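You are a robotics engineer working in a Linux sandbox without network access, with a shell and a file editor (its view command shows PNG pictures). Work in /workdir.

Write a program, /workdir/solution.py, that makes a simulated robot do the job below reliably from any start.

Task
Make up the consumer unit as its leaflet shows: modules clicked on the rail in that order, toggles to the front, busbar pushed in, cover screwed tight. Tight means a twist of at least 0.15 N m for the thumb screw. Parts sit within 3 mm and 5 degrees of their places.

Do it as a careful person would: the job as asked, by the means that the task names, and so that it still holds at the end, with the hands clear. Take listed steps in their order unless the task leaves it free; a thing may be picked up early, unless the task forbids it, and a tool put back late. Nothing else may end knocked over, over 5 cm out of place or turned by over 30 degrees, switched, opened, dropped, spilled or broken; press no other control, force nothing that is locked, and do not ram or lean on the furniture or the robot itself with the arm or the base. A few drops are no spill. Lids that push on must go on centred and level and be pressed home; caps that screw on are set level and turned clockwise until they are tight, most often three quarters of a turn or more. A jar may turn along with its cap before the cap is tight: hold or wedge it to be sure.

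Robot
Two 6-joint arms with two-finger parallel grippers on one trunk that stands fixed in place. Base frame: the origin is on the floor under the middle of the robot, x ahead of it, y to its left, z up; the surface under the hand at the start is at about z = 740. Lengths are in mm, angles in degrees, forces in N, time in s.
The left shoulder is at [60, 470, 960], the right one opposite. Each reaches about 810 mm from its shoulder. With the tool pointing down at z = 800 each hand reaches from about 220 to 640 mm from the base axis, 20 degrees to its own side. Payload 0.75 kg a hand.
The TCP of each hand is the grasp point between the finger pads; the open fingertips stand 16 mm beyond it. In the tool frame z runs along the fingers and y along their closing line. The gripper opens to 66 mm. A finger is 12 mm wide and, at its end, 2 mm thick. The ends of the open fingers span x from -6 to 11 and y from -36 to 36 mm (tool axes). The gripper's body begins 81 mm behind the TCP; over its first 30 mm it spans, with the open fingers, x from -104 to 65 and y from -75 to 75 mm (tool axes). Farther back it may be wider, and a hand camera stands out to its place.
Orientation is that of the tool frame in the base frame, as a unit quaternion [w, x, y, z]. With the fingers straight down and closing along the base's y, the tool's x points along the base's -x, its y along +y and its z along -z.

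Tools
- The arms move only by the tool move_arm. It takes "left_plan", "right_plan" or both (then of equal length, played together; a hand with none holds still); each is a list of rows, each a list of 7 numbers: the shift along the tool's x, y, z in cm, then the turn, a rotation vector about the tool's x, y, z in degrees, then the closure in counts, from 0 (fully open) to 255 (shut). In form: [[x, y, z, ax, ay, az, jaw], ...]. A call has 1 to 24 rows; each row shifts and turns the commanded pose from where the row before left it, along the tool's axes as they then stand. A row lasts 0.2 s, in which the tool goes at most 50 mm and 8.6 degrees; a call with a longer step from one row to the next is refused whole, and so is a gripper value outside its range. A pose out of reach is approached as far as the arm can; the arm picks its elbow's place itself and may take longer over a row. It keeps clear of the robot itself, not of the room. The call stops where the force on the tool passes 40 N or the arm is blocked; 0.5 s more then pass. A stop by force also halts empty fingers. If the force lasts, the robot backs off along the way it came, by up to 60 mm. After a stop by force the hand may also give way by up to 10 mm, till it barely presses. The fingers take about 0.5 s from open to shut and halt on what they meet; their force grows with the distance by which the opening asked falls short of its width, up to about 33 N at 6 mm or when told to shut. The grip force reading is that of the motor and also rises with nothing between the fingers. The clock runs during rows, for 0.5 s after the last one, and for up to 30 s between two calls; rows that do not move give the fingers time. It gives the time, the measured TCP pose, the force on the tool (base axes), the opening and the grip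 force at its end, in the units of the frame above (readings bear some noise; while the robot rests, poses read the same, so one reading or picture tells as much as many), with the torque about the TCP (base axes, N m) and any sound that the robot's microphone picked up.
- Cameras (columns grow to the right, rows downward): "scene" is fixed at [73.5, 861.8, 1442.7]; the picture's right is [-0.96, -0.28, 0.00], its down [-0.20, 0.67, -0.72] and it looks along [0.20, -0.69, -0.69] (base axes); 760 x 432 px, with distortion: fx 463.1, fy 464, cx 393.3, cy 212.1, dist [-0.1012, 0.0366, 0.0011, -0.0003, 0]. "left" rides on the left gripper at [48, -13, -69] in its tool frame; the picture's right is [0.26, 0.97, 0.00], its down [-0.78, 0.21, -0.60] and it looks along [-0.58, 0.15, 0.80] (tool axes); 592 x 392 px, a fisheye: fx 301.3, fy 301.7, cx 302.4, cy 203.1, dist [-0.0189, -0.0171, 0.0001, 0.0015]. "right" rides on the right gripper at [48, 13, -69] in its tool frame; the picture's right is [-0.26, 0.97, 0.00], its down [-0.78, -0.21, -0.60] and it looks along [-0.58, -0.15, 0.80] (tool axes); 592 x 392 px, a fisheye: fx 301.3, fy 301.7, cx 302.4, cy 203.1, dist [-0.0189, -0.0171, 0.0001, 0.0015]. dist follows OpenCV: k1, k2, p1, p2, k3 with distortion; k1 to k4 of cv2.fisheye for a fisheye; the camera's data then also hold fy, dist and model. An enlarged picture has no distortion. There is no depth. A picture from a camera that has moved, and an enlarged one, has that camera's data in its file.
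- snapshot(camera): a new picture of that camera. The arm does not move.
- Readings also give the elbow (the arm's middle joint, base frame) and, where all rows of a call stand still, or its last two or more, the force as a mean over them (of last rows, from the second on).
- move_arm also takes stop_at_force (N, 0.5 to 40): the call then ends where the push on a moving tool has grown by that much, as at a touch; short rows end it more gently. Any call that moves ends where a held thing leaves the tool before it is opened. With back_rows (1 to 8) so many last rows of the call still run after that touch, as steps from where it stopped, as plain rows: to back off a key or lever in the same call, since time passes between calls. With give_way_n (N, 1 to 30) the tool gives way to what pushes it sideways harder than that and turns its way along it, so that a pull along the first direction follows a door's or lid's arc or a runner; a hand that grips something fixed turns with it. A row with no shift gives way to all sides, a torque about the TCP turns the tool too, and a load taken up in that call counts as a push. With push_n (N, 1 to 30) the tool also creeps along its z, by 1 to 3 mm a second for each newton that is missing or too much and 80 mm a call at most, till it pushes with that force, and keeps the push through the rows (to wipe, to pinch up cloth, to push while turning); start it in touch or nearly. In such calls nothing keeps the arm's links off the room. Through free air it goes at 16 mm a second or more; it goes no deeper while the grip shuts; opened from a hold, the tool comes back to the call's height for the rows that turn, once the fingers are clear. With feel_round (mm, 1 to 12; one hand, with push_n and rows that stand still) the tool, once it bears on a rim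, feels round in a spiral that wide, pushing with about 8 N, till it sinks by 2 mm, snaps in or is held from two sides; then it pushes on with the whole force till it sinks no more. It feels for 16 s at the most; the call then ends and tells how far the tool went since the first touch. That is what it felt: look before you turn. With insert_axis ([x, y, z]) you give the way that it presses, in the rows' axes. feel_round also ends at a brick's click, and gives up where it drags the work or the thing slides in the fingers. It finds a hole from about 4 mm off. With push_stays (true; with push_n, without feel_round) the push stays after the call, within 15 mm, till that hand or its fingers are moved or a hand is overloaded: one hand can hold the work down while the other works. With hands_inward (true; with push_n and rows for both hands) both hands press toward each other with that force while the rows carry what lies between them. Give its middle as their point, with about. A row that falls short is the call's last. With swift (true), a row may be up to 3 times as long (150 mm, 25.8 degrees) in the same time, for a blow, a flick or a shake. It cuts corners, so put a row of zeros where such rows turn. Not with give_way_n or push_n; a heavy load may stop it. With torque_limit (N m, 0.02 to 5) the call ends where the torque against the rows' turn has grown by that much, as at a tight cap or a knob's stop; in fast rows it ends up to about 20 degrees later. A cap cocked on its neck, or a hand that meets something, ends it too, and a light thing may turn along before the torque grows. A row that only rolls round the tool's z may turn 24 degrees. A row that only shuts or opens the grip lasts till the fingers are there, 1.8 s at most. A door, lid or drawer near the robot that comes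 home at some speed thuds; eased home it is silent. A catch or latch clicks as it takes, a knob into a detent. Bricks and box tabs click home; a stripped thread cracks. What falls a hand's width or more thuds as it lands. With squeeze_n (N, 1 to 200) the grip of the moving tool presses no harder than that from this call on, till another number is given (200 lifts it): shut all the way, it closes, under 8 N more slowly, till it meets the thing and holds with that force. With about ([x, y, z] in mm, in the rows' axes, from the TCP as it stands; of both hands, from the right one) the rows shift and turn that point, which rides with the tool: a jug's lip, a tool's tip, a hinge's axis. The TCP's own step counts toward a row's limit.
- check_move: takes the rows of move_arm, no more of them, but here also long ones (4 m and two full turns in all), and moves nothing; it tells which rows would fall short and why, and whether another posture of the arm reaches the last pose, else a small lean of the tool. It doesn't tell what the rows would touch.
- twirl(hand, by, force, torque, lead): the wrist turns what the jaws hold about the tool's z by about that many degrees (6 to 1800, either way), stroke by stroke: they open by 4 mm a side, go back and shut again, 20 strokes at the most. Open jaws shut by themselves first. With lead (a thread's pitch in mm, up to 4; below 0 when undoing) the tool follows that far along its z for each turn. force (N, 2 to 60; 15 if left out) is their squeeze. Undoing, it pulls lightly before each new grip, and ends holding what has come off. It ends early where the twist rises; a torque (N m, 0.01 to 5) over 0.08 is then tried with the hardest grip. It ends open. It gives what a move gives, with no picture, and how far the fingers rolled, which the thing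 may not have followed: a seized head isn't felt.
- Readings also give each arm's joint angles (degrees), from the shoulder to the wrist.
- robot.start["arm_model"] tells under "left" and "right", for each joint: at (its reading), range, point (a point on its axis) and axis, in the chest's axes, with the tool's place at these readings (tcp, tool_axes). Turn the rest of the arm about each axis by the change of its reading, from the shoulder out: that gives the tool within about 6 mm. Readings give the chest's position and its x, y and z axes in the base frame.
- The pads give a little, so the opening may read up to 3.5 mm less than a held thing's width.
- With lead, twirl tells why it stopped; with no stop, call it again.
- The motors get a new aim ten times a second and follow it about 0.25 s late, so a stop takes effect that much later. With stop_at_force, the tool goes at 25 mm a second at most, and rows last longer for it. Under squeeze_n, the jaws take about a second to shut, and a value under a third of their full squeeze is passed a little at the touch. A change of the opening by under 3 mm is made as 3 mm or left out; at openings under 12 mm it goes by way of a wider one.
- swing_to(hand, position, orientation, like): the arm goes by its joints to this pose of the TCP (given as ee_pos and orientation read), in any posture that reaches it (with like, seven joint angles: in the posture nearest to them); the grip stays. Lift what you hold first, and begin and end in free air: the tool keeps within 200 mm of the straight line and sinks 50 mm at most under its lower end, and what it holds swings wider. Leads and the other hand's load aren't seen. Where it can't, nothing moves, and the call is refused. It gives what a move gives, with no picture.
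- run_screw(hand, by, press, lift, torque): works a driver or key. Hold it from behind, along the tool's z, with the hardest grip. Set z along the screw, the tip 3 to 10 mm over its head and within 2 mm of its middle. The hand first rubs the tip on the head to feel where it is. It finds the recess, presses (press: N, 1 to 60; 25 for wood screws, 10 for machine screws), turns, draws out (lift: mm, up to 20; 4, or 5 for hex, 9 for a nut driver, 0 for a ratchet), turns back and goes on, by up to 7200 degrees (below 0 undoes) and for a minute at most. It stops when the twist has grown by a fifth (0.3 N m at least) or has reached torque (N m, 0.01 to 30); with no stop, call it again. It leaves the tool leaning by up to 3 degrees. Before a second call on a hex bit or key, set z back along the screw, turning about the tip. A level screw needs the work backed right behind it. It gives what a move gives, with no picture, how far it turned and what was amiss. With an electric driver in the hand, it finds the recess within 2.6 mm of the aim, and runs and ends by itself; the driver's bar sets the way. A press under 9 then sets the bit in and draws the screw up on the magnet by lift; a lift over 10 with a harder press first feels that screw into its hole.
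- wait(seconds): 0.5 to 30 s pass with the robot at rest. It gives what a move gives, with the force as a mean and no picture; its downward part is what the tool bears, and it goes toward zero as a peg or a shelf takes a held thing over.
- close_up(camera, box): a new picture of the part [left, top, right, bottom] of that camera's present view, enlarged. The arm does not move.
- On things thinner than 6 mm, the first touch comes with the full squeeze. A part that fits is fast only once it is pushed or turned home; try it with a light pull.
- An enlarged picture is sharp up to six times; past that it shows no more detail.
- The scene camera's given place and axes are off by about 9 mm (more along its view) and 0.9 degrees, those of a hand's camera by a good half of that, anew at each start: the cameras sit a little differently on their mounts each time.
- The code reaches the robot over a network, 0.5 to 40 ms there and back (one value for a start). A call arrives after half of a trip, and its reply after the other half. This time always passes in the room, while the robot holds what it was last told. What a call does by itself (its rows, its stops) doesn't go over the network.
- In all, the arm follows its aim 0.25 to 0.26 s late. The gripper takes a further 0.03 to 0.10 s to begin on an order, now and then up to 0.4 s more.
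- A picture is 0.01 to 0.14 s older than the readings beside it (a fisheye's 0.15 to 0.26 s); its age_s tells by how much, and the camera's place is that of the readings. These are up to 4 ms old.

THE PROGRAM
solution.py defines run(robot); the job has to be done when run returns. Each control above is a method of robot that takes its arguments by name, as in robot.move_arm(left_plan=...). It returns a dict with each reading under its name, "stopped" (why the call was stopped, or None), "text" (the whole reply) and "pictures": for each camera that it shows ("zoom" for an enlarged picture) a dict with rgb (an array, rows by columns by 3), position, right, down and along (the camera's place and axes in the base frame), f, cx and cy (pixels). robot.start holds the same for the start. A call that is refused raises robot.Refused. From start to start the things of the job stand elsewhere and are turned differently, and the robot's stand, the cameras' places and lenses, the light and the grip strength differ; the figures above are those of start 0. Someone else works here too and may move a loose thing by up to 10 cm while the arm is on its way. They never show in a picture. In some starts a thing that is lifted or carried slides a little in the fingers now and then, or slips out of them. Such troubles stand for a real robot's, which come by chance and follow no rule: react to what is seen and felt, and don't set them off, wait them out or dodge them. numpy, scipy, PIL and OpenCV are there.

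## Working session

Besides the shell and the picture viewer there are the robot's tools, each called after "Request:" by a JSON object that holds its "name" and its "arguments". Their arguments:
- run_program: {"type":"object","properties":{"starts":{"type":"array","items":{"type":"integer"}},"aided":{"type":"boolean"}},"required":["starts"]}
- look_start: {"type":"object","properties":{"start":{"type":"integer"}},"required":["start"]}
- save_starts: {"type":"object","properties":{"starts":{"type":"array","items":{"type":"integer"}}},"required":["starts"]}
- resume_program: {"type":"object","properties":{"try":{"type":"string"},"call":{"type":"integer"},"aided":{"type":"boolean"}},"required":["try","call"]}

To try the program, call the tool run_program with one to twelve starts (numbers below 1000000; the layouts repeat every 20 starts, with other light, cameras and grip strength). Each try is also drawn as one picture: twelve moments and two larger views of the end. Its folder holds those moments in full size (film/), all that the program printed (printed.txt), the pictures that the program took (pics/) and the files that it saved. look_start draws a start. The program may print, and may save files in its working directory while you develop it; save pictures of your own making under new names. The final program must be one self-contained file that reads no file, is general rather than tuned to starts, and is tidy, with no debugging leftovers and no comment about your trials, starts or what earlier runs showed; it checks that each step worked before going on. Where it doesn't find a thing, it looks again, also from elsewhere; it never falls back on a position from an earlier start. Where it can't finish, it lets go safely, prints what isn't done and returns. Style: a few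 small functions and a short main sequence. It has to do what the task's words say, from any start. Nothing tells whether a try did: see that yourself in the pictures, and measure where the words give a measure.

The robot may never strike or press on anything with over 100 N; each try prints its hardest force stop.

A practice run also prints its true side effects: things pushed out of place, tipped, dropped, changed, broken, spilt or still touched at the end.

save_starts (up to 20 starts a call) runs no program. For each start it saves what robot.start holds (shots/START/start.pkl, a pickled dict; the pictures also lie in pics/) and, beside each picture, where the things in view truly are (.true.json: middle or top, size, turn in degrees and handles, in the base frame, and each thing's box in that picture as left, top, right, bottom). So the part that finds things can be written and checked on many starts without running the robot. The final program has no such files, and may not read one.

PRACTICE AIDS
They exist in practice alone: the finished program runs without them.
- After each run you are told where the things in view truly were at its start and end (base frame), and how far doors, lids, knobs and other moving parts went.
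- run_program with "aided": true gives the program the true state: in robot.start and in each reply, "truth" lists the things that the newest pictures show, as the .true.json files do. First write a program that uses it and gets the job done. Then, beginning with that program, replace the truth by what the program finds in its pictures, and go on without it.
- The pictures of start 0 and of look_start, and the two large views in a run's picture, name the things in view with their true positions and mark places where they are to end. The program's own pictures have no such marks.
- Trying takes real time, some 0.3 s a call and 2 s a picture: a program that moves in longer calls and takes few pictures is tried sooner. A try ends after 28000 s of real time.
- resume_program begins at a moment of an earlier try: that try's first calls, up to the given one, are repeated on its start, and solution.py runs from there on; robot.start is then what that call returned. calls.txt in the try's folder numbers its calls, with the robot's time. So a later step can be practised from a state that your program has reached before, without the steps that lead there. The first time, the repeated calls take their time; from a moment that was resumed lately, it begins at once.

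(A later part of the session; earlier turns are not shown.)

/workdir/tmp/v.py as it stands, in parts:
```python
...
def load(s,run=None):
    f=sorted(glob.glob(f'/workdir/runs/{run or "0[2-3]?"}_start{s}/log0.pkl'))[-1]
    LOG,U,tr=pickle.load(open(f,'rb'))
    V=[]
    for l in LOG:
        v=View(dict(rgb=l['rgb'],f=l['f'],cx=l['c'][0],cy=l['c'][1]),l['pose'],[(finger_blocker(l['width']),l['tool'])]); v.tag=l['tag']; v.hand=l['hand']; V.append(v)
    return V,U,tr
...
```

```bash
cd /workdir/src; cat plan.py bench.py dbg.py exp.py
```

```text
from detect import *


# ---------------------------------------------------------------- planning grasps and regrasps

CARRY, HOVER, REGRASP = 102, 90, 10         # heights over the board for loads and fingertips; the cost of a regrasp


class Relief:
    """The heights of all that stands on the bench, widened by a margin."""
    CELL, ORIGIN = 2.0, np.array([0, -800])

    def __init__(self, board, things):
        self.level = board.pose[2, 3]
        xy = np.stack(np.meshgrid(np.arange(450), np.arange(900)), -1) * self.CELL + self.ORIGIN
        behind = (xy - board.pose[:2, 3]) @ board.pose[:2, 1] - 185
        self.heights = np.float32(self.level - BOARD_HEIGHT + 1.4 * behind.clip(0))      # the table and the leaflet
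        self.heights[xy[..., 0] < 172] = self.level + 90                                # the robot's stand
        for thing in board, *things:
            for low, high in thing.shape.boxes:
                P, mask = apply(thing.pose, box_corners(low, high)), np.zeros(self.heights.shape, np.uint8)
                cv2.fillConvexPoly(mask, cv2.convexHull(np.int32(np.round((P[:, :2] - self.ORIGIN) / self.CELL))), 1)
                np.maximum(self.heights, P[:, 2].max(), out=self.heights, where=mask > 0)
        self.heights = cv2.dilate(self.heights, np.ones((3, 3)))
        self.wide = cv2.dilate(self.heights, np.ones((7, 7)))

    def under(self, P, wide=False):
        ij = np.int32((P[..., :2] - self.ORIGIN) / self.CELL + 0.5).clip(0, np.array(self.heights.shape[::-1]) - 1)
        return (self.wide if wide else self.heights)[ij[..., 1], ij[..., 0]]


def backed_off(T, floor):
    """Tool poses drawn back along the fingers till their tips are above the floor."""
    T, fall = T.copy(), np.maximum(-T[..., 2, 2], 0.6)
    T[..., :3, 3] -= T[..., :3, 2] * np.maximum((floor - T[..., 2, 3]) / fall + 16.4, 30)[..., None]
    return T


def grasp_costs(arm, thing, G, opening, poses, relief, fingers=True):
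    """How awkward the grasp G is with the thing at each of the poses; infinite where it can't be made.
    Without fingers, only the rest of the hand has to keep clear."""
    T, cost = poses @ G, np.full(len(poses), np.inf)
    which = np.flatnonzero(T[:, 2, 2] < -0.35)
    lifted = T[which]
    lifted[:, 2, 3] += relief.level + CARRY - apply(poses[which], thing.corners)[..., 2].min(1)
    q = np.array([arm.postures(P) for P in (T[which], lifted, backed_off(T[which], relief.level + HOVER))])
    q, which = q[:, np.isfinite(q).all((0, 2))], which[np.isfinite(q).all((0, 2))]
    points = hand_points(opening)[fingers | (hand_points(opening)[:, 2] < -30)]
    P, need = apply(T[which], points), np.interp(points[:, 2], [-81, 0], [10, 1.5])
    strain = np.maximum.reduce([36 - q[..., 2], 25 - q[..., 4], np.abs(q[..., 3]) - 70, np.abs(q[..., 5]) - 155, 0 * q[..., 0]])
    awkward = strain.max(0) / 5 + np.abs(q[0, :, 3::2]).sum(1) / 500 + 1.5 * (P[..., 2] - relief.under(P, wide=True) < need).any(1)
    awkward += 40 * (T[which, 2, 2] + 0.56).clip(0)
    cost[which] = np.where((P[..., 2] - relief.under(P) < need).any(1), np.inf, awkward)
    return cost


def free_places(thing, board, relief):
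    """Poses in which the thing can be put down on the board or just beside it, and how cramped each is."""
    grid = np.array([board.pose @ shift(x, y) for x in range(-400, 521, 20) for y in range(-133, 140, 10)])
    grid[:, 2, 3] = relief.under(grid[:, :3, 3])
    grid = grid[grid[:, 2, 3] < relief.level + 1]
    places, costs = [], []
    for i, rest in enumerate(thing.rests):
        low, high = apply(rest, thing.corners).min(0), apply(rest, thing.corners).max(0)
        middle, half = (low + high) / 2 * [1, 1, 0], (high - low) / 2 + 3
        foot = np.array(list(product(*(np.linspace(-h, h, int(h / 6) + 2) for h in half[:2]), [0])))
        for yaw in range(0, 360, 30):
            P = apply(grid @ turn(z=yaw), foot)
            flat = (np.abs(relief.under(P) - P[..., 2]) < 1).all(1)
            P = P[flat]
            places.append(grid[flat] @ turn(z=yaw) @ shift(*-middle) @ rest)
            costs.append(1.5 * (relief.under(P, wide=True) > P[..., 2] + 1).any(1) + 2 * (i > 0) + 2 * (P[:, 0, 2] < relief.level - 1))
    return np.concatenate(places), np.concatenate(costs)


def plan_grasp(arms, thing, goal, board, relief):
    """The best next grasp toward having the thing in the first arm's hand, fit to go to the goal. Gives
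    the arm, the grasp and, unless that is the last one, places to put it down with their costs."""
    ways = list(product(arms, thing.grasps))

    def costs(poses):
        return np.array([grasp_costs(arm, thing, g.pose, g.opening, poses, relief) + g.cost for arm, g in ways])

    now = costs(thing.pose @ thing.twins)
    last = np.array([grasp_costs(arm, thing, g.pose, g.opening, goal @ thing.twins, relief, fingers=False).min()
                     if arm is arms[0] and g.final else np.inf for arm, g in ways])
    here, rest = now.min(1), last
    if (here + last).min() > REGRASP:
        places, cramp = free_places(thing, board, relief)
        there = costs(places)
        for _ in range(3):
            worth = (there + rest[:, None]).min(0) + cramp + REGRASP
            rest = np.minimum(last, (there + worth).min(1, initial=np.inf))
    best = np.argmin(here + rest)
    if np.isinf(here[best] + rest[best]):
        raise Trouble(f'no way to grip the {thing.name} part was found')
    thing.pose = thing.pose @ thing.twins[now[best].argmin()]
    return *ways[best], None if last[best] == rest[best] else (places, worth)
from plan import *
import dbg  # dev


# ---------------------------------------------------------------- what is known of the bench

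class Bench:
    """The two arms, and the things with the places where they were last seen."""
    PARKED = {'left': down((280, 520, 1050), 0), 'right': down((280, -380, 1050), 0)}
    SIGHTS = [(-300, 10), (-170, 50), (-20, 130), (120, 120), (200, 0), (270, 110), (340, -20), (420, 80)]     # from the unit

    def __init__(self, robot, loose):
        self.arms = self.left, self.right = Arm(robot, 'left'), Arm(robot, 'right')
        self.board, self.unit, self.loose = Thing('board', board_shape()), Thing('unit', unit_shape()), loose
        self.level, self.working, self.calibrated, self.rng = TABLE + BOARD_HEIGHT, None, [], np.random.default_rng(0)

    def things(self, but=None):
        for arm in self.arms:
            if arm.load:
                arm.load.pose = arm.pose @ arm.grasp
        return [t for t in (self.unit, *self.loose) if t is not but and t.pose is not None]

    def blockers(self, but):
        return [(t.shape, t.pose) for t in self.things(but)]

    def relief(self, but):
        return Relief(self.board, self.things(but))

    def pick(self, name):
        """The loose thing of that name; of two alike, the upright one or else the one farther back."""
        alike = [t for t in self.things() if t.name == name]
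        if not alike:
            raise Trouble(f'no {name} part was found')
        return max(alike, key=lambda t: (t.pose[2, 2] > 0.9, t.pose[:3, 3] @ self.board.pose[:3, 1]))

    def fitted(self, thing, place):
        """From now on the thing is part of the unit."""
        self.loose.remove(thing)
        self.unit.shape.join(thing.shape, place[:3, 3])

    def use(self, arm):
        """Gets the other arm out of this one's way, and calibrates this one the first time."""
        other = self.right if arm is self.left else self.left
        if self.working is not arm:
            other.travel(self.PARKED[other.hand], 880)
        self.working = arm
        if arm not in self.calibrated:
            self.calibrate(arm)
            self.calibrated.append(arm)

    def find_unit(self, arm):
        """Looks along the bench till the unit shows."""
        for y in 240, 120, 380, 0, 500, 240, -100:
            target = np.array([370, y, self.level])
            for view in overview(arm, target, self.rng):
                T, score = spot(view, self.unit, target)
                dbg.log('spot', y, '%.2f' % score, dbg.pv(T), dbg.keep('first', arm, view))  # dev
                if score > 0.8:
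                    return shift(*T[:2, 3], self.level) @ turn(z=yaw_of(T))
        raise Trouble('the unit was not found')

    def calibrate(self, arm):
        """Finds the camera's mount and the joints' offsets by looking at the fingers and the unit."""
        unit, known = self.unit, bool(self.calibrated)
        for _ in range(3):
            if measure_fingers(arm) > 0.8:
                break
            arm.go(shift(z=15) @ arm.pose @ turn(z=40))
        for _ in range(3):
            unit.pose, seen, worst = unit.pose if known else self.find_unit(arm), [], np.inf
            for pose in varied_outlooks(arm, unit.pose[:3, 3], self.rng):
                arm.go(pose)
                view = arm.look(apply(unit.pose, unit.corners), 25 if len(seen) < 2 else 12)
                T, score = best_fit([(view, unit.shape)], unit.pose, (12, 12, 8, 2, 2, 3), tries=20)
                T, score = (T, score) if score > 0.82 else spot(view, unit, unit.pose[:3, 3])
                dbg.log('cal', arm.hand, arm.q.round(), 'score %.2f' % score, gap(unit.pose, T), dbg.keep('cal', arm, view))  # dev
                if score > 0.78:
                    seen.append((arm.q - arm.PLAY * arm.side, inv(arm.pose) @ T))
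                    unit.pose, worst = solve_offsets(arm, seen, unit.pose, known)
            dbg.log('offsets', arm.offset, 'flange', gap(np.eye(4), arm.flange), 'worst %.1f' % worst, 'unit', dbg.pv(unit.pose))  # dev
            if len(seen) >= 4 and worst < 5:
                self.level = unit.pose[2, 3]
                return
            known = False
        raise Trouble(f'the {arm.hand} arm could not be calibrated')

    def survey(self):
        """Finds all things afresh; while any is missing, looks again from elsewhere."""
        views, before = [], self.blockers(None)
        for again in range(3):
            for arm in sorted(self.arms, key=lambda arm: arm is not self.working):
                targets = apply(self.unit.pose, np.c_[self.SIGHTS + again * self.rng.uniform(-40, 40, (8, 2)), np.zeros(8)])
                for target in targets[(targets[:, 1] > 40) == (arm is self.left)][::1 if arm is self.left else -1]:
                    self.use(arm)
                    arm.grip(66, at_once=False)
                    views += overview(arm, target, self.rng)
                    dbg.keep('s', arm, views[-1])  # dev
            self.search(views, before)
            if all(t.pose is not None for t in self.loose):
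                return

    def search(self, views, before):
        """Places the things where the views show them. Their former poses are among those tried."""
        area = apply(self.unit.pose, box_corners((-540, -200, 0), (540, 230, 0)))[:, :2]
        if self.board.pose is None:
            self.find_board(views, area)
        maps, fits = EdgeMaps(views, area.min(0), area.max(0), 2.0), {}
        for thing in self.loose:
            thing.pose = None
        for thing in self.unit, *self.loose:
            if thing.shape not in fits:
                swept = (T for T in maps.sweep(thing, self.level) if not overlaps(thing, T, self.things(thing)))
                poses = [T for pose in islice(swept, 4 + sum(t.shape is thing.shape for t in self.loose)) for T in both_ways(thing, pose)]
                poses += [T for shape, T in before if shape is thing.shape]
                fits[thing.shape] = sorted((confirm(views, thing, T, self.blockers(thing)) for T in poses), key=lambda r: -r[1])
            for T, score, name in fits[thing.shape]:
                if score > 0.7 and name == thing.name and not overlaps(thing, T, [t for t in self.things(self.unit) if t is not thing]):
                    thing.pose = T if thing is not self.unit and overlaps(thing, T, [self.unit]) else rested(thing, T, self.board)
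                    dbg.log('found', thing.name, '%.2f' % score, dbg.pv(thing.pose))  # dev
                    break

    def find_board(self, views, area):
        poses = EdgeMaps(views, area.min(0), area.max(0), 5.0).sweep(self.board, self.level)[:3]
        poses = [T for pose in poses for T in both_ways(self.board, pose) if T[:3, 0] @ self.unit.pose[:3, 0] > 0.7]
        sights = [(view, self.board.shape) for view in views]
        fits = [fit(sights, T, leeway(T, (8, 8, 0.01, 0.01, 0.01, 1)), (12, 8, 5), self.blockers(None))
                for T in (*poses, self.unit.pose @ shift(y=30))]
        dbg.log('board', [(round(s, 2), dbg.pv(inv(self.unit.pose) @ T)[[0, 1, 5]]) for T, s in fits])  # dev
        self.board.pose = max(fits, key=lambda r: r[1])[0]

    def refind(self, view, thing, spread):
        """Corrects a thing's pose by a picture."""
        T, score = track(view, thing, thing.pose, spread, (4, 4, 1, 1, 1, 3), None, self.blockers(thing))
        dbg.log('  refind', thing.name, '%.2f' % score, gap(thing.pose, T), dbg.show(view, [(thing.shape, T)], thing.name, self.blockers(thing)))  # dev
        if score < 0.55 or name_of(view, thing, T, self.blockers(thing)) not in (thing.name, None):
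            raise Trouble(f'the {thing.name} part is not where it was')
        thing.pose = T

    def check_load(self, arm, view, spread):
        """Finds how the load sits in the fingers."""
        thing, frame = arm.load, arm.pose @ shift(z=10)
        T, score = track(view, thing, arm.pose @ arm.grasp, spread, (3, 1, 3, 2, 6, 2), frame, self.blockers(thing))
        dbg.log('  held', thing.name, '%.2f' % score, gap(arm.grasp, inv(arm.pose) @ T), 'w', arm.width, dbg.show(view, [(thing.shape, T)], 'held', self.blockers(thing)))  # dev
        if score < 0.45:
            raise Trouble(f'the {thing.name} part has slid in the fingers')
        arm.grasp = inv(arm.pose) @ T


def track(view, thing, T, spread, widening, frame, others):
    """The best fit near T or, where that is poor, in a wider range."""
    sights = [(view, thing.shape)]
    near = best_fit(sights, T, spread, frame, 12, others)
    if near[1] > 0.72:
        return near
    far = best_fit(sights, T, np.multiply(spread, widening), frame, 40, others)
    return far if far[1] > near[1] + 0.05 else near
"""development hooks: logging of moves and overlays of fits"""
import pickle,time,os,sys
import vis,arm
from arm import *
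np.set_printoptions(precision=2,suppress=True,linewidth=220)
N=[0]
def draw(view,items,others=(),scale=1):
    im=np.ascontiguousarray((255*(view.rgb[:,:,::-1]/255.)**.8).astype(np.uint8))
    for shape,T in items:
        m=edge_marks(view,shape,T,[o for o in list(items)+list(others) if o[1] is not T],3)
        if not len(m[0]): continue
        w=edge_rows(view,T,m,0.9)[:,1]
        for p,ww in zip(view.project(apply(T,m[0])),w): cv2.circle(im,(int(round(p[0]*16)),int(round(p[1]*16))),16,(0,255,0) if ww>.4 else (255,0,255),-1,cv2.LINE_AA,4)
    return im
def show(view,items,tag='',others=()):
    N[0]+=1; os.makedirs('ov',exist_ok=True)
    cv2.imwrite(f'ov/{N[0]:03d}_{tag}.jpg',draw(view,items,others),[1,88]); return N[0]
def truth(robot,name,k=0):
    t=[t for t in robot.start['truth'] if t['name']==name][k]
    return shift(*t['centre'][:2],t['foot_top_z'][0])@turn(z=t['yaw'])
def pv(T): return np.r_[T[:3,3],rotvec(T@turn(z=-yaw_of(T)))[:2],yaw_of(T)]
class Proxy:
    """counts calls, logs replies"""
    def __init__(s,robot,n=0): s.r=robot; s.n=n; s.start=robot.start; s.Refused=robot.Refused; s.f=open('calls.log','w')
    def __getattr__(s,name):
        def f(**kw):
            t=time.time(); r=getattr(s.r,name)(**kw); s.n+=1
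            if name not in('close_up','snapshot','check_move'):
                h=kw.get('hand') or ('left' if 'left_plan' in kw else 'right' if 'right_plan' in kw else 'left')
                extra={k:v for k,v in r.items() if not k.startswith(('left','right','chest','stopped in','stops so')) and k not in('t','text','pictures','truth') and v}
                opts={k:(len(v) if k.endswith('plan') else v) for k,v in kw.items()}
                print(s.n,r['t'],name,opts,r[h+'_ee_pos'],'F',r[h+'_wrist_force'],'M',r[h+'_ft_torque'],'w',r[h+'_grip_width'],r[h+'_grip_force'],extra or '',file=s.f,flush=True)
            return r
        return f
LOGF=[]
def log(*a):
    if not LOGF: LOGF.append(open('dev.log','w'))
    print(*a,file=LOGF[0],flush=True)
class Pk(pickle.Pickler):
    def persistent_id(s,o): return 'robot' if isinstance(o,Proxy) else None
def checkpoint(robot,name,state):
    with open(f'ck_{name}.pkl','wb') as f: pickle.dump((robot.n,N[0]),f); Pk(f).dump(state)
    log('CHECKPOINT',name,'call',robot.n)
def restore(robot,path):
    class U(pickle.Unpickler):
        def persistent_load(s,p): return robot
    with open(path,'rb') as f:
        robot.n,N[0]=pickle.load(f); return U(f).load()
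def pic(path):
    import json
    j=json.load(open(path+'.json')); j['rgb']=cv2.imread(path+'.png')[:,:,::-1]
    return View(j,camera_pose(j))
def parfit(views,make,par,names,Ts,spread,rounds=3,step=.4):
    """coordinate search on shape parameters; one pose per view"""
    par=dict(par)
    def sc(p):
        sh=make(**p); out=[fit([(v,sh)],T,spread,(5,3)) for v,T in zip(views,Ts)]
        return np.mean([o[1] for o in out]),[o[0] for o in out]
    best,Ts=sc(par)
    for r in range(rounds):
        for n in names:
            for d in (step,-step,3*step,-3*step):
                while True:
                    p=dict(par); p[n]+=d; s,T2=sc(p)
                    if s>best+1e-4: best,par,Ts=s,p,T2
                    else: break
        step/=2
    return par,best,Ts
KEPT=[]
def keep(tag,a,v):
    KEPT.append(dict(tag=tag,hand=a.hand,pose=v.pose,tool=a.pose,width=a.width,rgb=v.rgb,f=v.f,c=v.centre)); return len(KEPT)
from dbg import *
from job import *
ORDER=[n for n,x in MODULES]
def new(robot): return Bench(robot,[cover(),*map(module,ORDER),busbar(),screw(),screw()])
def refresh(b):
    for t in b.loose:
        n=busbar() if t.name=='busbar' else cover() if t.name=='cover' else screw() if t.name=='screw' else module(t.name)
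        t.__dict__.update({k:v for k,v in n.__dict__.items() if k!='pose'})
    return b
def work(robot,ck=None,last=99,leaf=False):
    """runs the job from the start or from a checkpoint file (named by the steps done)"""
    robot=Proxy(robot); first=int(ck.split('_')[-1][:-4]) if ck else 0
    b=refresh(restore(robot,'/workdir/runs/'+ck)) if ck else new(robot)
    try:
        if not ck: b.use(b.left)
        if leaf:
            L=b.left; L.go(down(apply(b.unit.pose,[50,110,290]),0,30),rest=1); cv2.imwrite('leaf.jpg',L.picture([140,0,470,260]).rgb[::-1,::-1,::-1])
        for i,(what,*step) in list(enumerate(plan_of_work()))[first:last]:
            log('STEP',i,what); attempt(b,*step); checkpoint(robot,str(i+1),b)
            if KEPT: pickle.dump((KEPT,b.unit.pose,robot.start.get('truth')),open(f'log{i}.pkl','wb')); KEPT.clear()
        log('DONE',b.working.reply['t'],'cpu',time.process_time())
    except Trouble as e:
        print('NOT DONE',what,e); log('FAILED',what)
    finally:
        if KEPT: pickle.dump((KEPT,b.unit.pose,robot.start.get('truth')),open('log99.pkl','wb'))
    if last==99: clear_away(b)
```

```bash
cd /workdir/src; cat job.py; cd ../tmp; cat v.py p2.py p3.py
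```

```text
from bench import *


# ---------------------------------------------------------------- handling

WIDE = [110, 0, 490, 330]       # the part of a hand camera's view that shows the load and what is under it


class Seat:
    """A place for an arm's load, fixed to the unit or the board. Offsets are in the base's axes."""

    def __init__(self, bench, arm, base, place):
        self.bench, self.arm, self.base, self.place = bench, arm, base, place

    def tool(self, x=0.0, y=0.0, z=0.0):
        return self.base.pose @ shift(x, y, z) @ self.place @ inv(self.arm.grasp)

    def off(self):
        return gap(self.place, inv(self.base.pose) @ self.arm.pose @ self.arm.grasp)

    def look(self, spread=3):
        """Finds the load and the unit afresh."""
        arm, size = self.arm, norm(self.arm.load.corners[-1] - self.arm.load.middle)
        view = arm.picture([0, 0, 592, 392] if size > 100 else WIDE)
        near = view if size > 30 else arm.look(apply(arm.pose @ arm.grasp, arm.load.corners))
        self.bench.check_load(arm, near, (1.5, 0.5, 1.5, 2 if size > 100 else 1, 1.5 if size > 30 else 3, 1))
        self.bench.refind(view, self.base, (spread, spread, 1.5, 0.3, 0.3, spread / 3))
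        dbg.log(' off', self.off())  # dev

    def approach(self, *offsets):
        """Brings the load over the seat and nearer, offset by offset, with a look at each."""
        self.arm.travel(self.tool(*offsets[0]), self.bench.level + CARRY)
        self.look(6)
        for offset in offsets[1:]:
            self.arm.go(self.tool(*offset), step=np.clip(offset[2] / 2, 3, 20))
            self.look()

    def lower(self, hunt=((0, 0),), slack=2.0, force=2.0):
        """Lets the load down lightly; where it catches, lifts it a little and tries the hunt's next offset."""
        trim = np.zeros(2)
        for i, offset in enumerate(hunt):
            if i:
                self.arm.go(self.tool(*(offset + trim), self.off()[2] + 5), step=2.5)
            before = np.inf
            while self.off()[2] < before - 1.5:
                before = self.off()[2]
                self.arm.go(self.tool(*(offset + trim), max(before - 4, -0.5)), step=2, push=(0, 0, -force))
                dbg.log(' lower', offset + trim, self.off(), self.arm.reading('wrist_force'))  # dev
                if self.off()[2] < slack:
                    return
            trim = (trim + 0.7 * (offset - self.off()[:2])).clip(-3, 3)
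        raise Trouble(f'the {self.arm.load.name} part would not go down into its place')


def take(bench, arm, thing, grasp):
    """Looks at the thing afresh, grips it, lifts it and sees how it sits in the fingers."""
    bench.use(arm)
    arm.opening = grasp.opening
    arm.grip(grasp.opening, at_once=False)
    hover = backed_off(thing.pose @ grasp.pose, bench.level + HOVER)
    aside = hover @ shift(np.clip(apply(inv(grasp.pose), thing.corners)[:, 0].max() - 35, 0, 45))
    arm.travel(hover if np.isnan(arm.postures(aside)).any() else aside, bench.level + HOVER + 10)
    tilt = 0.4 if np.abs(thing.pose[2, :3]).max() > 0.998 else 3
    bench.refind(arm.look(apply(thing.pose, thing.corners), 25), thing, (6, 6, 1 + tilt, tilt, tilt, 3 if thing.name != 'screw' else 6))
    T = thing.pose @ grasp.pose
    arm.go(backed_off(T, bench.level + HOVER), T @ shift(z=-24), step=20)
    arm.go(T, step=8)
    arm.settle(T, 1.5, 2)
    dbg.log('  settled', gap(T, arm.pose))  # dev
    arm.grip(0)
    if not -3.5 < arm.width - grasp.span < 2.5:
        raise Trouble(f'the fingers missed the {thing.name} part')
    arm.load, arm.grasp = thing, inv(arm.pose) @ thing.pose
    arm.go(arm.raised(T, bench.level + CARRY), step=20)
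    bench.check_load(arm, arm.look(apply(arm.pose @ arm.grasp, thing.corners)), (3, 0.7, 3, 4 if thing.name == 'cover' else 1, 3, 1))
    dbg.log('  grip vs plan', gap(grasp.pose, inv(arm.grasp)))  # dev


def let_go(bench, arm, opening=None):
    """Lets up, opens the fingers and draws them back."""
    arm.press()
    if arm.load:
        arm.load.pose, arm.load = arm.pose @ arm.grasp, None
    arm.grip(opening or arm.opening)
    arm.go(backed_off(arm.pose, bench.level + HOVER), step=20)


def put_down(bench, arm, places, costs):
    """Sets the load down at the best of the places that its present grasp allows."""
    thing = arm.load
    costs = costs + grasp_costs(arm, thing, inv(arm.grasp), arm.opening, places, bench.relief(thing))
    if np.isinf(costs.min(initial=np.inf)):
        raise Trouble(f'there is no room to put the {thing.name} part down')
    seat = Seat(bench, arm, bench.board, inv(bench.board.pose) @ places[np.argmin(costs)])
    dbg.log(' put down', dbg.pv(seat.place), costs.min())  # dev
    arm.travel(seat.tool(z=7), bench.level + CARRY)
    seat.lower(slack=3)
    let_go(bench, arm)


def fetch(bench, name, place):
    """Gets a thing into the left hand, gripped so that it can go to a place in the unit; gives that seat."""
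    arm, thing = bench.left, bench.left.load or bench.pick(name)
    for _ in range(5):
        if arm.load:
            costs = grasp_costs(arm, thing, inv(arm.grasp), arm.opening, bench.unit.pose @ place @ thing.twins, bench.relief(thing), False)
            return Seat(bench, arm, bench.unit, place @ thing.twins[costs.argmin()])
        taker, grasp, onward = plan_grasp(bench.arms, thing, bench.unit.pose @ place, bench.board, bench.relief(thing))
        dbg.log('TAKE', thing.name, taker.hand, dbg.pv(thing.pose), 'tool z', (thing.pose @ grasp.pose)[:3, 2], grasp[1:], 't', arm.reply['t'])  # dev
        take(bench, taker, thing, grasp)
        if onward:
            put_down(bench, taker, *onward)
    raise Trouble(f'the {name} part could not be brought into the left hand')


# ---------------------------------------------------------------- the steps

MODULES = [('red', -81), ('black', -45), ('blue', -18), ('yellow', 0), ('blue', 18),
           ('green', 36), ('yellow', 54), ('green', 72), ('blank', 90)]
BUSBAR_X, BUSBAR_Y = 18, -33
SPIRAL = [(0, 0), (0, 0), (0, -1.5), (0, 1.5), (-1.5, 0), (1.5, 0)]


def click_on(bench, name, x):
    """Clicks a module on the rail."""
    seat = fetch(bench, name, shift(x, RAIL_Y, SEAT_Z))
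    arm, thing = seat.arm, seat.arm.load
    seat.approach((5, 0, 88), (4, 2, 27))
    arm.sounds = ''
    arm.go(seat.tool(0.4, 2, 24), seat.tool(0.4, 1.5, 14), seat.tool(0.4, 0, 9), step=4)
    seat.look()
    seat.lower([(0.4, 0), (0.4, 0), (0.4, -1), (0.4, 1), (0, -2), (0, 2)], slack=2.5)
    for force in range(8, 29, 4):
        if 'snap' not in arm.sounds:
            arm.press(-force * bench.unit.pose[:3, 2])
            dbg.log(' press', force, seat.off(), arm.reading('wrist_force'), arm.sounds)  # dev
    arm.press()
    if 'snap' not in arm.sounds:
        raise Trouble(f'the {name} module did not click')
    bench.fitted(thing, seat.place)
    let_go(bench, arm)


def lay_busbar(bench):
    """Lays the busbar on the ribs, with its teeth before the modules' terminals."""
    seat = fetch(bench, 'busbar', shift(BUSBAR_X, -52, RIB_TOP))
    seat.approach((0, 0, 72), (0, 0, 34), (0, 0, 7))
    seat.arm.settle(seat.tool(0, 0, 5), 1.0, 2)
    seat.lower(slack=1.5)
    seat.look()
    if (np.abs(seat.off()[[0, 2, 5]]) > [1.8, 2.5, 2]).any():
        raise Trouble('the busbar lies askew')
    let_go(bench, seat.arm, 20)


def push_busbar(bench):
    """Pushes the busbar in with the fingertips."""
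    arm, unit, bar = bench.left, bench.unit, bench.pick('busbar')

    def tips(y, z=36):
        return unit.pose @ shift(BUSBAR_X, y, z) @ down((0, 0, 0), -90, -15) @ shift(-7.35, 0, -16.4)

    def look():
        view = arm.picture(WIDE)
        bench.refind(view, unit, (3, 3, 1.5, 0.3, 0.3, 1))
        bench.refind(view, bar, (6, 6, 1, 1, 1, 2))
        dbg.log(' bar', dbg.pv(inv(unit.pose) @ bar.pose), 'tip', apply(inv(unit.pose) @ arm.pose, [7.35, 0, 16.4]), arm.reading('wrist_force'))  # dev
        return gap(shift(BUSBAR_X, BUSBAR_Y, RIB_TOP), inv(unit.pose) @ bar.pose)

    bench.use(arm)
    arm.grip(44, at_once=False)
    arm.travel(tips(-68, 70), bench.level + HOVER)
    y = BUSBAR_Y + look()[1] - 15
    arm.go(tips(y), step=8)
    arm.settle(tips(y + 3), 1.5, 2)
    for y in np.linspace(y + 9, BUSBAR_Y - 7, 3):
        look()
        arm.go(tips(y), step=3)
        bar.pose = unit.pose @ shift(BUSBAR_X, min(BUSBAR_Y, y + 7.5), RIB_TOP)
    for force in 8, 14, 20:
        arm.press(force * unit.pose[:3, 1])
        off = look()
        if off[1] > -1.2:
            break
    arm.press()
    arm.go(tips(-52, 38), tips(-57, 90), step=10)
    if (np.abs(off) > [2.5, 2, 2.5, 5, 4, 3]).any():
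        raise Trouble('the busbar did not go in')
    bench.fitted(bar, shift(BUSBAR_X, BUSBAR_Y, RIB_TOP))


def put_cover_on(bench):
    seat = fetch(bench, 'cover', shift(z=WALL_TOP))
    arm, thing = seat.arm, seat.arm.load
    seat.approach((0, 0, 85), (0, 0, 50), (0, 0, 30), (0, 0, 20))
    arm.settle(seat.tool(z=18), 0.8, 3)
    seat.lower(SPIRAL, slack=2.5, force=0.1)
    seat.look()
    let_go(bench, arm, 18)
    view = arm.picture([0, 0, 592, 392])
    bench.refind(view, thing, (3, 3, 3, 1, 1, 1))
    bench.refind(view, bench.unit, (2, 2, 1.5, 0.3, 0.3, 0.7))
    off = gap(seat.place, inv(bench.unit.pose) @ thing.pose)
    dbg.log(' cover', off)  # dev
    if (np.abs(off) > [2.8, 2.8, 3, 2, 2, 1.5]).any():
        raise Trouble('the cover does not sit right')
    bench.fitted(thing, shift(*off[:2]) @ seat.place)


def stand_screw(bench, x):
    """Stands a screw in the post at x."""
    seat = fetch(bench, 'screw', shift(x, POST_Y, POST_TOP - 3))
    thing = seat.arm.load
    seat.approach((0, 0, 43), (0, 0, 16), (0, 0, 9))
    seat.arm.settle(seat.tool(z=8), 0.8, 3)
    seat.lower(SPIRAL, slack=1.8, force=0.1)
    seat.look()
    if seat.off()[2] > 2.5:
        raise Trouble('the screw did not sink into its post')
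    let_go(bench, seat.arm, 32)
    bench.loose.remove(thing)


def turn_screw(bench, x, strokes, till_tight):
    """Turns the screw in the post at x down, stroke by stroke, with a grip that slips before the thread would strip."""
    arm, unit, knob = bench.left, bench.unit, screw()
    knob.pose = unit.pose @ shift(x, POST_Y, POST_TOP - 5)
    bearing = np.degrees(np.arctan2(*(knob.pose[:3, 3] - arm.chain.points[0])[1::-1]))

    def tool(yaw, z=COVER_TOP + WALL_TOP + 6.5):
        return down([*knob.pose[:2, 3], unit.pose[2, 3] + z], bearing + yaw) @ shift(z=-16.4)

    def look():
        bench.refind(arm.picture(WIDE), unit, (3, 3, 1.5, 0.3, 0.3, 1))
        knob.pose = unit.pose @ shift(x, POST_Y, POST_TOP - 5)
        bench.refind(arm.look(apply(knob.pose, knob.corners)), knob, (1, 1, 3, 1, 1, 1))
        dbg.log(' knob', dbg.pv(inv(unit.pose) @ knob.pose))  # dev
        return (inv(unit.pose) @ knob.pose)[2, 3]

    bench.use(arm)
    arm.opening = 34
    arm.grip(34, at_once=False)
    arm.travel(tool(0, 105), bench.level + HOVER + 10)
    look()
    arm.go(tool(0), step=8)
    for _ in range(strokes):
        arm.roll(arm.q[5] + arm.lead[5] - 105)
        arm.settle(tool(105), 1.8, 2)
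        arm.press()
        arm.grip(0)
        if abs(arm.width - 22) > 3:
            raise Trouble('the fingers missed the screw')
        twist = arm.roll(205, torque_limit=0.2)
        dbg.log(' stroke %.3f' % twist, arm.q[5].round(), arm.width, arm.reply['stopped'], arm.sounds)  # dev
        if twist > 0.1 or arm.reply['stopped']:
            twist = np.mean([arm.roll(8) for _ in range(5)][1:])
            dbg.log('  twist %.3f' % twist)  # dev
        arm.press()
        arm.grip(34)
        if twist > 0.19:
            break
    arm.go(tool(np.clip(arm.q[5], -105, 105), 105), step=15)
    if till_tight and (twist < 0.19 or look() > POST_TOP - 6.5):
        raise Trouble('the screw did not get tight')


# ---------------------------------------------------------------- the job

def recover(bench, afresh):
    """Draws the working hand back. Unless it keeps its load for another try, all things are found again."""
    arm = bench.working
    if arm.load and arm.width < 4:
        arm.load = None
    if not arm.load:
        let_go(bench, arm)
    else:
        arm.go(arm.raised(shift(z=10) @ arm.pose, bench.level + CARRY), step=10)
        if arm is bench.left and not afresh:
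            return
        put_down(bench, arm, *free_places(arm.load, bench.board, bench.relief(arm.load)))
    bench.survey()


def attempt(bench, step, *arguments):
    """Does a step; after trouble, tidies up and tries it again."""
    for tries in range(5):
        try:
            if tries:
                recover(bench, afresh=tries % 2 == 0)
            return step(bench, *arguments)
        except (Trouble, bench.left.robot.Refused) as trouble:
            print(f'Trouble: {trouble}.')
            dbg.log('TROUBLE', trouble, bench.working.reply['t'])  # dev
    raise Trouble('there was too much trouble')


def clear_away(bench):
    """Puts down what is still held and takes both hands out of the way."""
    for arm in bench.arms:
        try:
            if arm.load:
                put_down(bench, arm, *free_places(arm.load, bench.board, bench.relief(arm.load)))
            arm.travel(bench.PARKED[arm.hand], 880)
        except (Trouble, arm.robot.Refused) as trouble:
            print(f'Trouble: {trouble}.')


def plan_of_work():
    return [('find the parts', Bench.survey),
            *[(f'click the {name} module on', click_on, name, x) for name, x in MODULES],
            ('lay the busbar', lay_busbar), ('push the busbar in', push_busbar), ('put the cover on', put_cover_on),
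            ('stand the right screw', stand_screw, POST_X), ('start the right screw', turn_screw, POST_X, 2, False),
            ('stand the left screw', stand_screw, -POST_X), ('tighten the left screw', turn_screw, -POST_X, 18, True),
            ('tighten the right screw', turn_screw, POST_X, 18, True)]
import sys; sys.path.insert(0,'/workdir/src')
from dbg import *
import glob
def load(s,run=None):
    f=sorted(glob.glob(f'/workdir/runs/{run or "0[2-3]?"}_start{s}/log0.pkl'))[-1]
    LOG,U,tr=pickle.load(open(f,'rb'))
    V=[]
    for l in LOG:
        v=View(dict(rgb=l['rgb'],f=l['f'],cx=l['c'][0],cy=l['c'][1]),l['pose'],[(finger_blocker(l['width']),l['tool'])]); v.tag=l['tag']; v.hand=l['hand']; V.append(v)
    return V,U,tr
def sheet(ims,cols,size,out='/workdir/tmp/a.png'):
    T=[]
    for im in ims:
        k=size/max(im.shape[:2]); im=cv2.resize(im,None,fx=k,fy=k,interpolation=cv2.INTER_AREA); t=np.zeros((size,size,3),np.uint8); t[:im.shape[0],:im.shape[1]]=im[:size,:size]; T.append(t)
    while len(T)%cols: T.append(T[0]*0)
    cv2.imwrite(out,np.vstack([np.hstack(T[i:i+cols]) for i in range(0,len(T),cols)]))
from d4 import *
for s in map(int,sys.argv[1:]):
    V,U,tr=load(s); r=R(); r.start=pickle.load(open(f'/workdir/shots/{s}/start.pkl','rb'))
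    b=new(r); b.unit.pose=U; b.level=U[2,3]; b.search([v for v in V if v.tag[0]=='s'],b.blockers(None))
    print('start',s,[t.name for t in b.loose if t.pose is None])
    for name,place in [*[(n,shift(x,15,14)) for n,x in MODULES],('busbar',shift(18,-52,30)),('cover',shift(z=WALL_TOP)),('screw',shift(85,-72,57)),('screw',shift(-85,-72,57))]:
        t=time.time(); out=[]
        try:
            th=b.pick(name)
            for k in range(4):
                rel=b.relief(th); a,g,on=plan_grasp(b.arms,th,b.unit.pose@place,b.board,rel)
                out.append('%s%s c%.0f'%(a.hand[0],(th.pose@g.pose)[:3,2].round(1),g.cost))
                if not on: break
                c=on[1]+grasp_costs(a,th,g.pose,g.opening,on[0],rel); th.pose=on[0][c.argmin()]; out.append('->%s'%(inv(b.board.pose)@th.pose)[:3,3].round())
            if name=='screw': b.loose.remove(th)
            else: b.fitted(th,place)
        except Trouble as e: out.append(str(e))
        if len(out)>3 or name=='screw' or 'no way' in out[-1] or ' c0' not in out[0] and 'c1' not in out[0] and 'no ' not in out[0]: print('  ',name,*out,'%.1fs'%(time.time()-t))
from d4 import *
for s,name in (13,'red'),(0,'screw'):
    V,U,tr=load(s); r=R(); r.start=pickle.load(open(f'/workdir/shots/{s}/start.pkl','rb'))
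    b=new(r); b.unit.pose=U; b.level=U[2,3]; b.search([v for v in V if v.tag[0]=='s'],b.blockers(None))
    th=b.pick(name); rel=b.relief(th); B=inv(b.board.pose)@th.pose; print(B.round(2))
    for g in th.grasps:
        T=th.pose@g.pose
        if T[2,2]<-.49:
            H=hand_points(g.opening); P=apply(T,H); m=P[:,2]-rel.under(P); k=m.argmin()
            print(T[:3,2].round(2),g.span,[np.isfinite(a.postures(T)).all() for a in b.arms],'worst %.1f'%m[k],H[k].round(),apply(inv(b.board.pose),P[k]).round())
```

```bash
cd /workdir/tmp; cat d4.py; sed -i "s/for s,name in (13,'red'),(0,'screw'):/for s,name in [(int(a.split(':')[0]),a.split(':')[1]) for a in sys.argv[1:]]:/; s/T\[2,2\]<-.49/T[2,2]<-.35/" p3.py; time python3 p3.py 1:black 6:red 9:busbar
```

```text
from v import *
from exp import *
class R: pass
def judge(b,tr,C):
    cent=np.array([apply(C,t['centre']) for t in tr]); out=[]
    for th in b.loose:
        if th.pose is None: out.append(th.name+':MISSING'); continue
        d=norm((cent-apply(th.pose,th.middle))[:,:2],axis=1); k=d.argmin(); t=tr[k]
        dy=(yaw_of(inv(C)@th.pose)-t['yaw']+180)%360-180
        if th.name not in t['name'] or d[k]>8 or (abs(dy)>5 and th.name!='screw') or t['tilt']: out.append('%s/%s d%.0f dz%.0f yaw%.0f up%s tilt%s'%(th.name,t['name'],d[k],apply(th.pose,th.middle)[2]-cent[k,2],dy,th.pose[2,:3].round(2),t['tilt']))
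    t=[t for t in tr if 'kit board' in t['name']][0]; out.append('board %s'%gap(C@shift(*t['centre'])@turn(z=t['yaw']),b.board.pose)[[0,1,5]].round(1))
    return out
if __name__=='__main__':
  for s in map(int,sys.argv[1:]):
    V,U,tr=load(s); u=[t for t in tr if t['name']=='consumer unit'][0]; U0=shift(*u['centre'][:2],749)@turn(z=u['yaw']); C=U@inv(U0)
    r=R(); r.start=pickle.load(open(f'/workdir/shots/{s}/start.pkl','rb'))
    b=Bench(r,[cover(),*map(module,ORDER),busbar(),screw(),screw()]); b.unit.pose=U; b.level=U[2,3]
    t=time.time(); log('start',s); b.search([v for v in V if v.tag[0]=='s'],b.blockers(None)); print(s,'%.0fs'%(time.time()-t),judge(b,tr,C))
[[  0.    -0.73  -0.68 434.17]
 [  0.     0.68  -0.73 -45.97]
 [  1.    -0.     0.    17.7 ]
 [  0.     0.     0.     1.  ]]
[ 0.68 -0.64 -0.37] 44.8 [np.False_, np.True_] worst -136.6 [-104.   75.  -81.] [ 367. -228.  -47.]
[ 0.68 -0.64 -0.37] 44.8 [np.False_, np.True_] worst -95.8 [ 65. -75. -81.] [ 378. -216.   -6.]
[ 0.54 -0.51 -0.67] 44.8 [np.True_, np.True_] worst -88.3 [-104.   75.  -81.] [ 357. -239.    2.]
[ 0.54 -0.51 -0.67] 44.8 [np.True_, np.True_] worst -55.6 [ 65. -75. -81.] [ 377. -218.   34.]
[ 0.42 -0.39 -0.82] 44.8 [np.True_, np.True_] worst -55.6 [-104.   75.  -81.] [ 357. -239.   34.]
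[ 0.42 -0.39 -0.82] 44.8 [np.True_, np.True_] worst -41.6 [12. 44. -9.] [352. -70.  30.]
[ 0.27 -0.26 -0.93] 44.8 [np.True_, np.True_] worst -40.0 [ -7. -38.   4.] [362. -68.  23.]
[ 0.27 -0.26 -0.93] 44.8 [np.True_, np.True_] worst -36.9 [12. 44. -9.] [354. -68.  35.]
[ 0.  0. -1.] 44.8 [np.False_, np.True_] worst -27.9 [ -7. -38.   4.] [361. -69.  35.]
[ 0.  0. -1.] 44.8 [np.False_, np.True_] worst -27.9 [10. 38.  4.] [362. -67.  35.]
[-0.27  0.26 -0.93] 44.8 [np.False_, np.True_] worst -20.2 [-12. -44.  -9.] [359. -62.  52.]
[-0.27  0.26 -0.93] 44.8 [np.False_, np.True_] worst -13.0 [12. 44. -9.] [361. -59.  50.]
[[ -0.     0.66  -0.75 433.23]
 [ -0.     0.75   0.66 -35.41]
 [  1.     0.    -0.    17.7 ]
 [  0.     0.     0.     1.  ]]
[-0.6  -0.7  -0.37] 44.8 [np.False_, np.True_] worst -109.9 [-104.   15.  -81.] [289.  72. -47.]
[-0.6  -0.7  -0.37] 44.8 [np.False_, np.False_] worst -78.8 [ 65.  30. -55.] [349.  79. -16.]
[-0.48 -0.56 -0.67] 44.8 [np.False_, np.True_] worst -70.3 [-104.   45.  -81.] [258.  59.   2.]
[-0.48 -0.56 -0.67] 44.8 [np.False_, np.False_] worst -46.3 [ 65.  30. -55.] [344.  83.  17.]
[-0.37 -0.44 -0.82] 44.8 [np.False_, np.True_] worst -37.6 [-104.   45.  -81.] [258.  59.  34.]
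[-0.37 -0.44 -0.82] 44.8 [np.False_, np.False_] worst -25.0 [ 65.  30. -55.] [346.  82.  38.]
[-0.24 -0.28 -0.93] 44.8 [np.False_, np.True_] worst -20.3 [-7. 38.  4.] [359. -21.  23.]
[-0.24 -0.28 -0.93] 44.8 [np.False_, np.False_] worst -19.5 [ 10. -38.   4.] [360. -22.  24.]
[ 0. -0. -1.] 44.8 [np.False_, np.True_] worst -15.2 [-4. 35. 11.] [362. -19.  28.]
[ 0. -0. -1.] 44.8 [np.False_, np.True_] worst -8.2 [ 10. -38.   4.] [359. -21.  35.]
[ 0.24  0.28 -0.93] 44.8 [np.False_, np.True_] worst -5.6 [-7. 38.  4.] [360. -22.  38.]
[ 0.24  0.28 -0.93] 44.8 [np.False_, np.True_] worst -6.3 [ 10. -38.   4.] [361. -23.  37.]
[[  0.99  -0.15  -0.   -34.37]
 [  0.15   0.99   0.    92.84]
 [  0.    -0.     1.    -0.  ]
 [  0.     0.     0.     1.  ]]
[ 0.  0. -1.] 13.5 [np.True_, np.False_] worst -10.8 [ 8. 25. 11.] [-33.  67.  11.]
[ 0.  0. -1.] 13.5 [np.True_, np.False_] worst -10.8 [ -4. -25.  11.] [-33.  68.  11.]
[ 0.  0. -1.] 13.5 [np.True_, np.False_] worst -3.8 [-7. 28.  4.] [-30.  65.  18.]
[ 0.  0. -1.] 13.5 [np.True_, np.False_] worst -3.8 [ 10. -28.   4.] [-28.  65.  18.]
[ 0.04 -0.34 -0.94] 13.5 [np.True_, np.False_] worst -13.4 [-4. 25. 11.] [-47.  65.   8.]
[ 0.04 -0.34 -0.94] 13.5 [np.True_, np.False_] worst -13.2 [  8. -25.  11.] [-47.  65.   9.]
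[ 0.04 -0.34 -0.94] 13.5 [np.True_, np.False_] worst -7.7 [-7. 28.  4.] [-34.  64.  14.]
[ 0.04 -0.34 -0.94] 13.5 [np.True_, np.False_] worst -7.1 [ 10. -28.   4.] [-32.  64.  15.]
[-0.04  0.34 -0.94] 13.5 [np.True_, np.False_] worst -13.2 [ 8. 25. 11.] [-32.  68.   9.]
[-0.04  0.34 -0.94] 13.5 [np.True_, np.False_] worst -9.0 [  8. -25.  11.] [-43.  66.  13.]
[-0.04  0.34 -0.94] 13.5 [np.True_, np.False_] worst -1.3 [-7. 28.  4.] [-26.  65.  20.]
[-0.04  0.34 -0.94] 13.5 [np.True_, np.False_] worst -2.0 [ 10. -28.   4.] [-24.  66.  20.]
[ 0.06 -0.61 -0.79] 13.5 [np.True_, np.False_] worst -24.1 [-104.   75.  -81.] [-174.   -5.   17.]
[ 0.06 -0.61 -0.79] 13.5 [np.True_, np.False_] worst -15.6 [  8. -25.  11.] [-47.  65.   6.]
[ 0.06 -0.61 -0.79] 13.5 [np.True_, np.False_] worst -24.1 [-104.   75.  -81.] [-156.   -2.   17.]
[ 0.06 -0.61 -0.79] 13.5 [np.True_, np.False_] worst -10.9 [ 10. -28.   4.] [-34.  64.  11.]
[-0.06  0.61 -0.79] 13.5 [np.True_, np.False_] worst -10.9 [10. 28.  4.] [-26.  65.  11.]
[-0.06  0.61 -0.79] 13.5 [np.True_, np.False_] worst -12.1 [ -7. -28.   4.] [-24.  66.  10.]
[-0.06  0.61 -0.79] 13.5 [np.True_, np.False_] worst -2.3 [12. 34. -9.] [ 3. 64. 20.]
[-0.06  0.61 -0.79] 13.5 [np.True_, np.False_] worst -4.7 [-12. -34.  -9.] [ 6. 64. 17.]
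real	0m41.217s
user	0m39.662s
sys	0m1.436s
```

```bash
cd /workdir; ls shots/1/pics shots/1; python3 - <<'E'
import json,glob
for s in (1,6,7,10,9,13,0,14):
    t=json.load(open(glob.glob(f'/workdir/shots/{s}/pics/*scene.true.json')[0]))
    t=t if isinstance(t,list) else t.get('things',t)
    import numpy as np
    b=[x for x in t if 'kit board' in x['name']][0]; y=np.radians(b['yaw']); R=np.array([[np.cos(y),np.sin(y)],[-np.sin(y),np.cos(y)]])
    print(s,b['centre'],b['yaw'])
    for x in t:
        if x.get('tilt') or 'busbar' in x['name']:
            print('   ',x['name'],(R@(np.array(x['centre'][:2])-b['centre'][:2])).round(),x['centre'][2],'yaw',round(x['yaw']-b['yaw']),'tilt',x['tilt'],x['size'],x['foot_top_z'])
E
```

```text
shots/1:
pics
start.pkl

shots/1/pics:
000_left.json
000_left.png
000_left.true.json
000_right.json
000_right.png
000_right.true.json
000_scene.json
000_scene.png
000_scene.true.json
1 [391.0, 275.0, 751.0] -90.0
    comb busbar [-61. 130.] 756.0 yaw 0 tilt 0 [130.0, 24.0, 14.0] [749.0, 763.0]
    black trip switch [409. -80.] 767.0 yaw -24 tilt 90 [35.0, 82.0, 73.0] [749.0, 784.0]
6 [328.0, 120.0, 751.0] -90.0
    comb busbar [-30. 120.] 756.0 yaw 0 tilt 0 [130.0, 24.0, 14.0] [749.0, 763.0]
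    red main switch [406. -11.] 767.0 yaw 25 tilt 90 [35.0, 82.0, 73.0] [749.0, 784.0]
7 [379.0, 154.0, 751.0] -88.0
    comb busbar [-29. 120.] 756.0 yaw 0 tilt 0 [130.0, 24.0, 14.0] [749.0, 763.0]
    black trip switch [415.  -9.] 767.0 yaw 10 tilt 90 [35.0, 82.0, 73.0] [749.0, 784.0]
10 [364.0, 139.0, 751.0] -90.0
    comb busbar [-55. 120.] 756.0 yaw 22 tilt 0 [130.0, 24.0, 14.0] [749.0, 763.0]
    black trip switch [412. -78.] 767.0 yaw -12 tilt 90 [35.0, 82.0, 73.0] [749.0, 784.0]
9 [428.0, 267.0, 751.0] -92.0
    comb busbar [-38. 100.] 756.0 yaw 9 tilt 0 [130.0, 24.0, 14.0] [749.0, 763.0]
    red main switch [322. 152.] 766.0 yaw 90 tilt 75 [35.0, 82.0, 73.0] [740.0, 793.0]
13 [333.0, 268.0, 751.0] -92.0
    comb busbar [-30. 120.] 756.0 yaw 0 tilt 0 [130.0, 24.0, 14.0] [749.0, 763.0]
    red main switch [429. -21.] 765.0 yaw 0 tilt 79 [35.0, 82.0, 73.0] [740.0, 791.0]
0 [333.0, 163.0, 751.0] -91.0
    comb busbar [-30. 119.] 756.0 yaw 0 tilt 0 [130.0, 24.0, 14.0] [749.0, 763.0]
    thumb screw [127. 140.] 760.0 yaw -33 tilt 90 [23.0, 23.0, 28.0] [749.0, 772.0]
14 [386.0, 166.0, 751.0] -89.0
    comb busbar [-31. 120.] 756.0 yaw 0 tilt 0 [130.0, 24.0, 14.0] [749.0, 763.0]
    thumb screw [159. 115.] 760.0 yaw 259 tilt 90 [23.0, 23.0, 28.0] [749.0, 772.0]
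```

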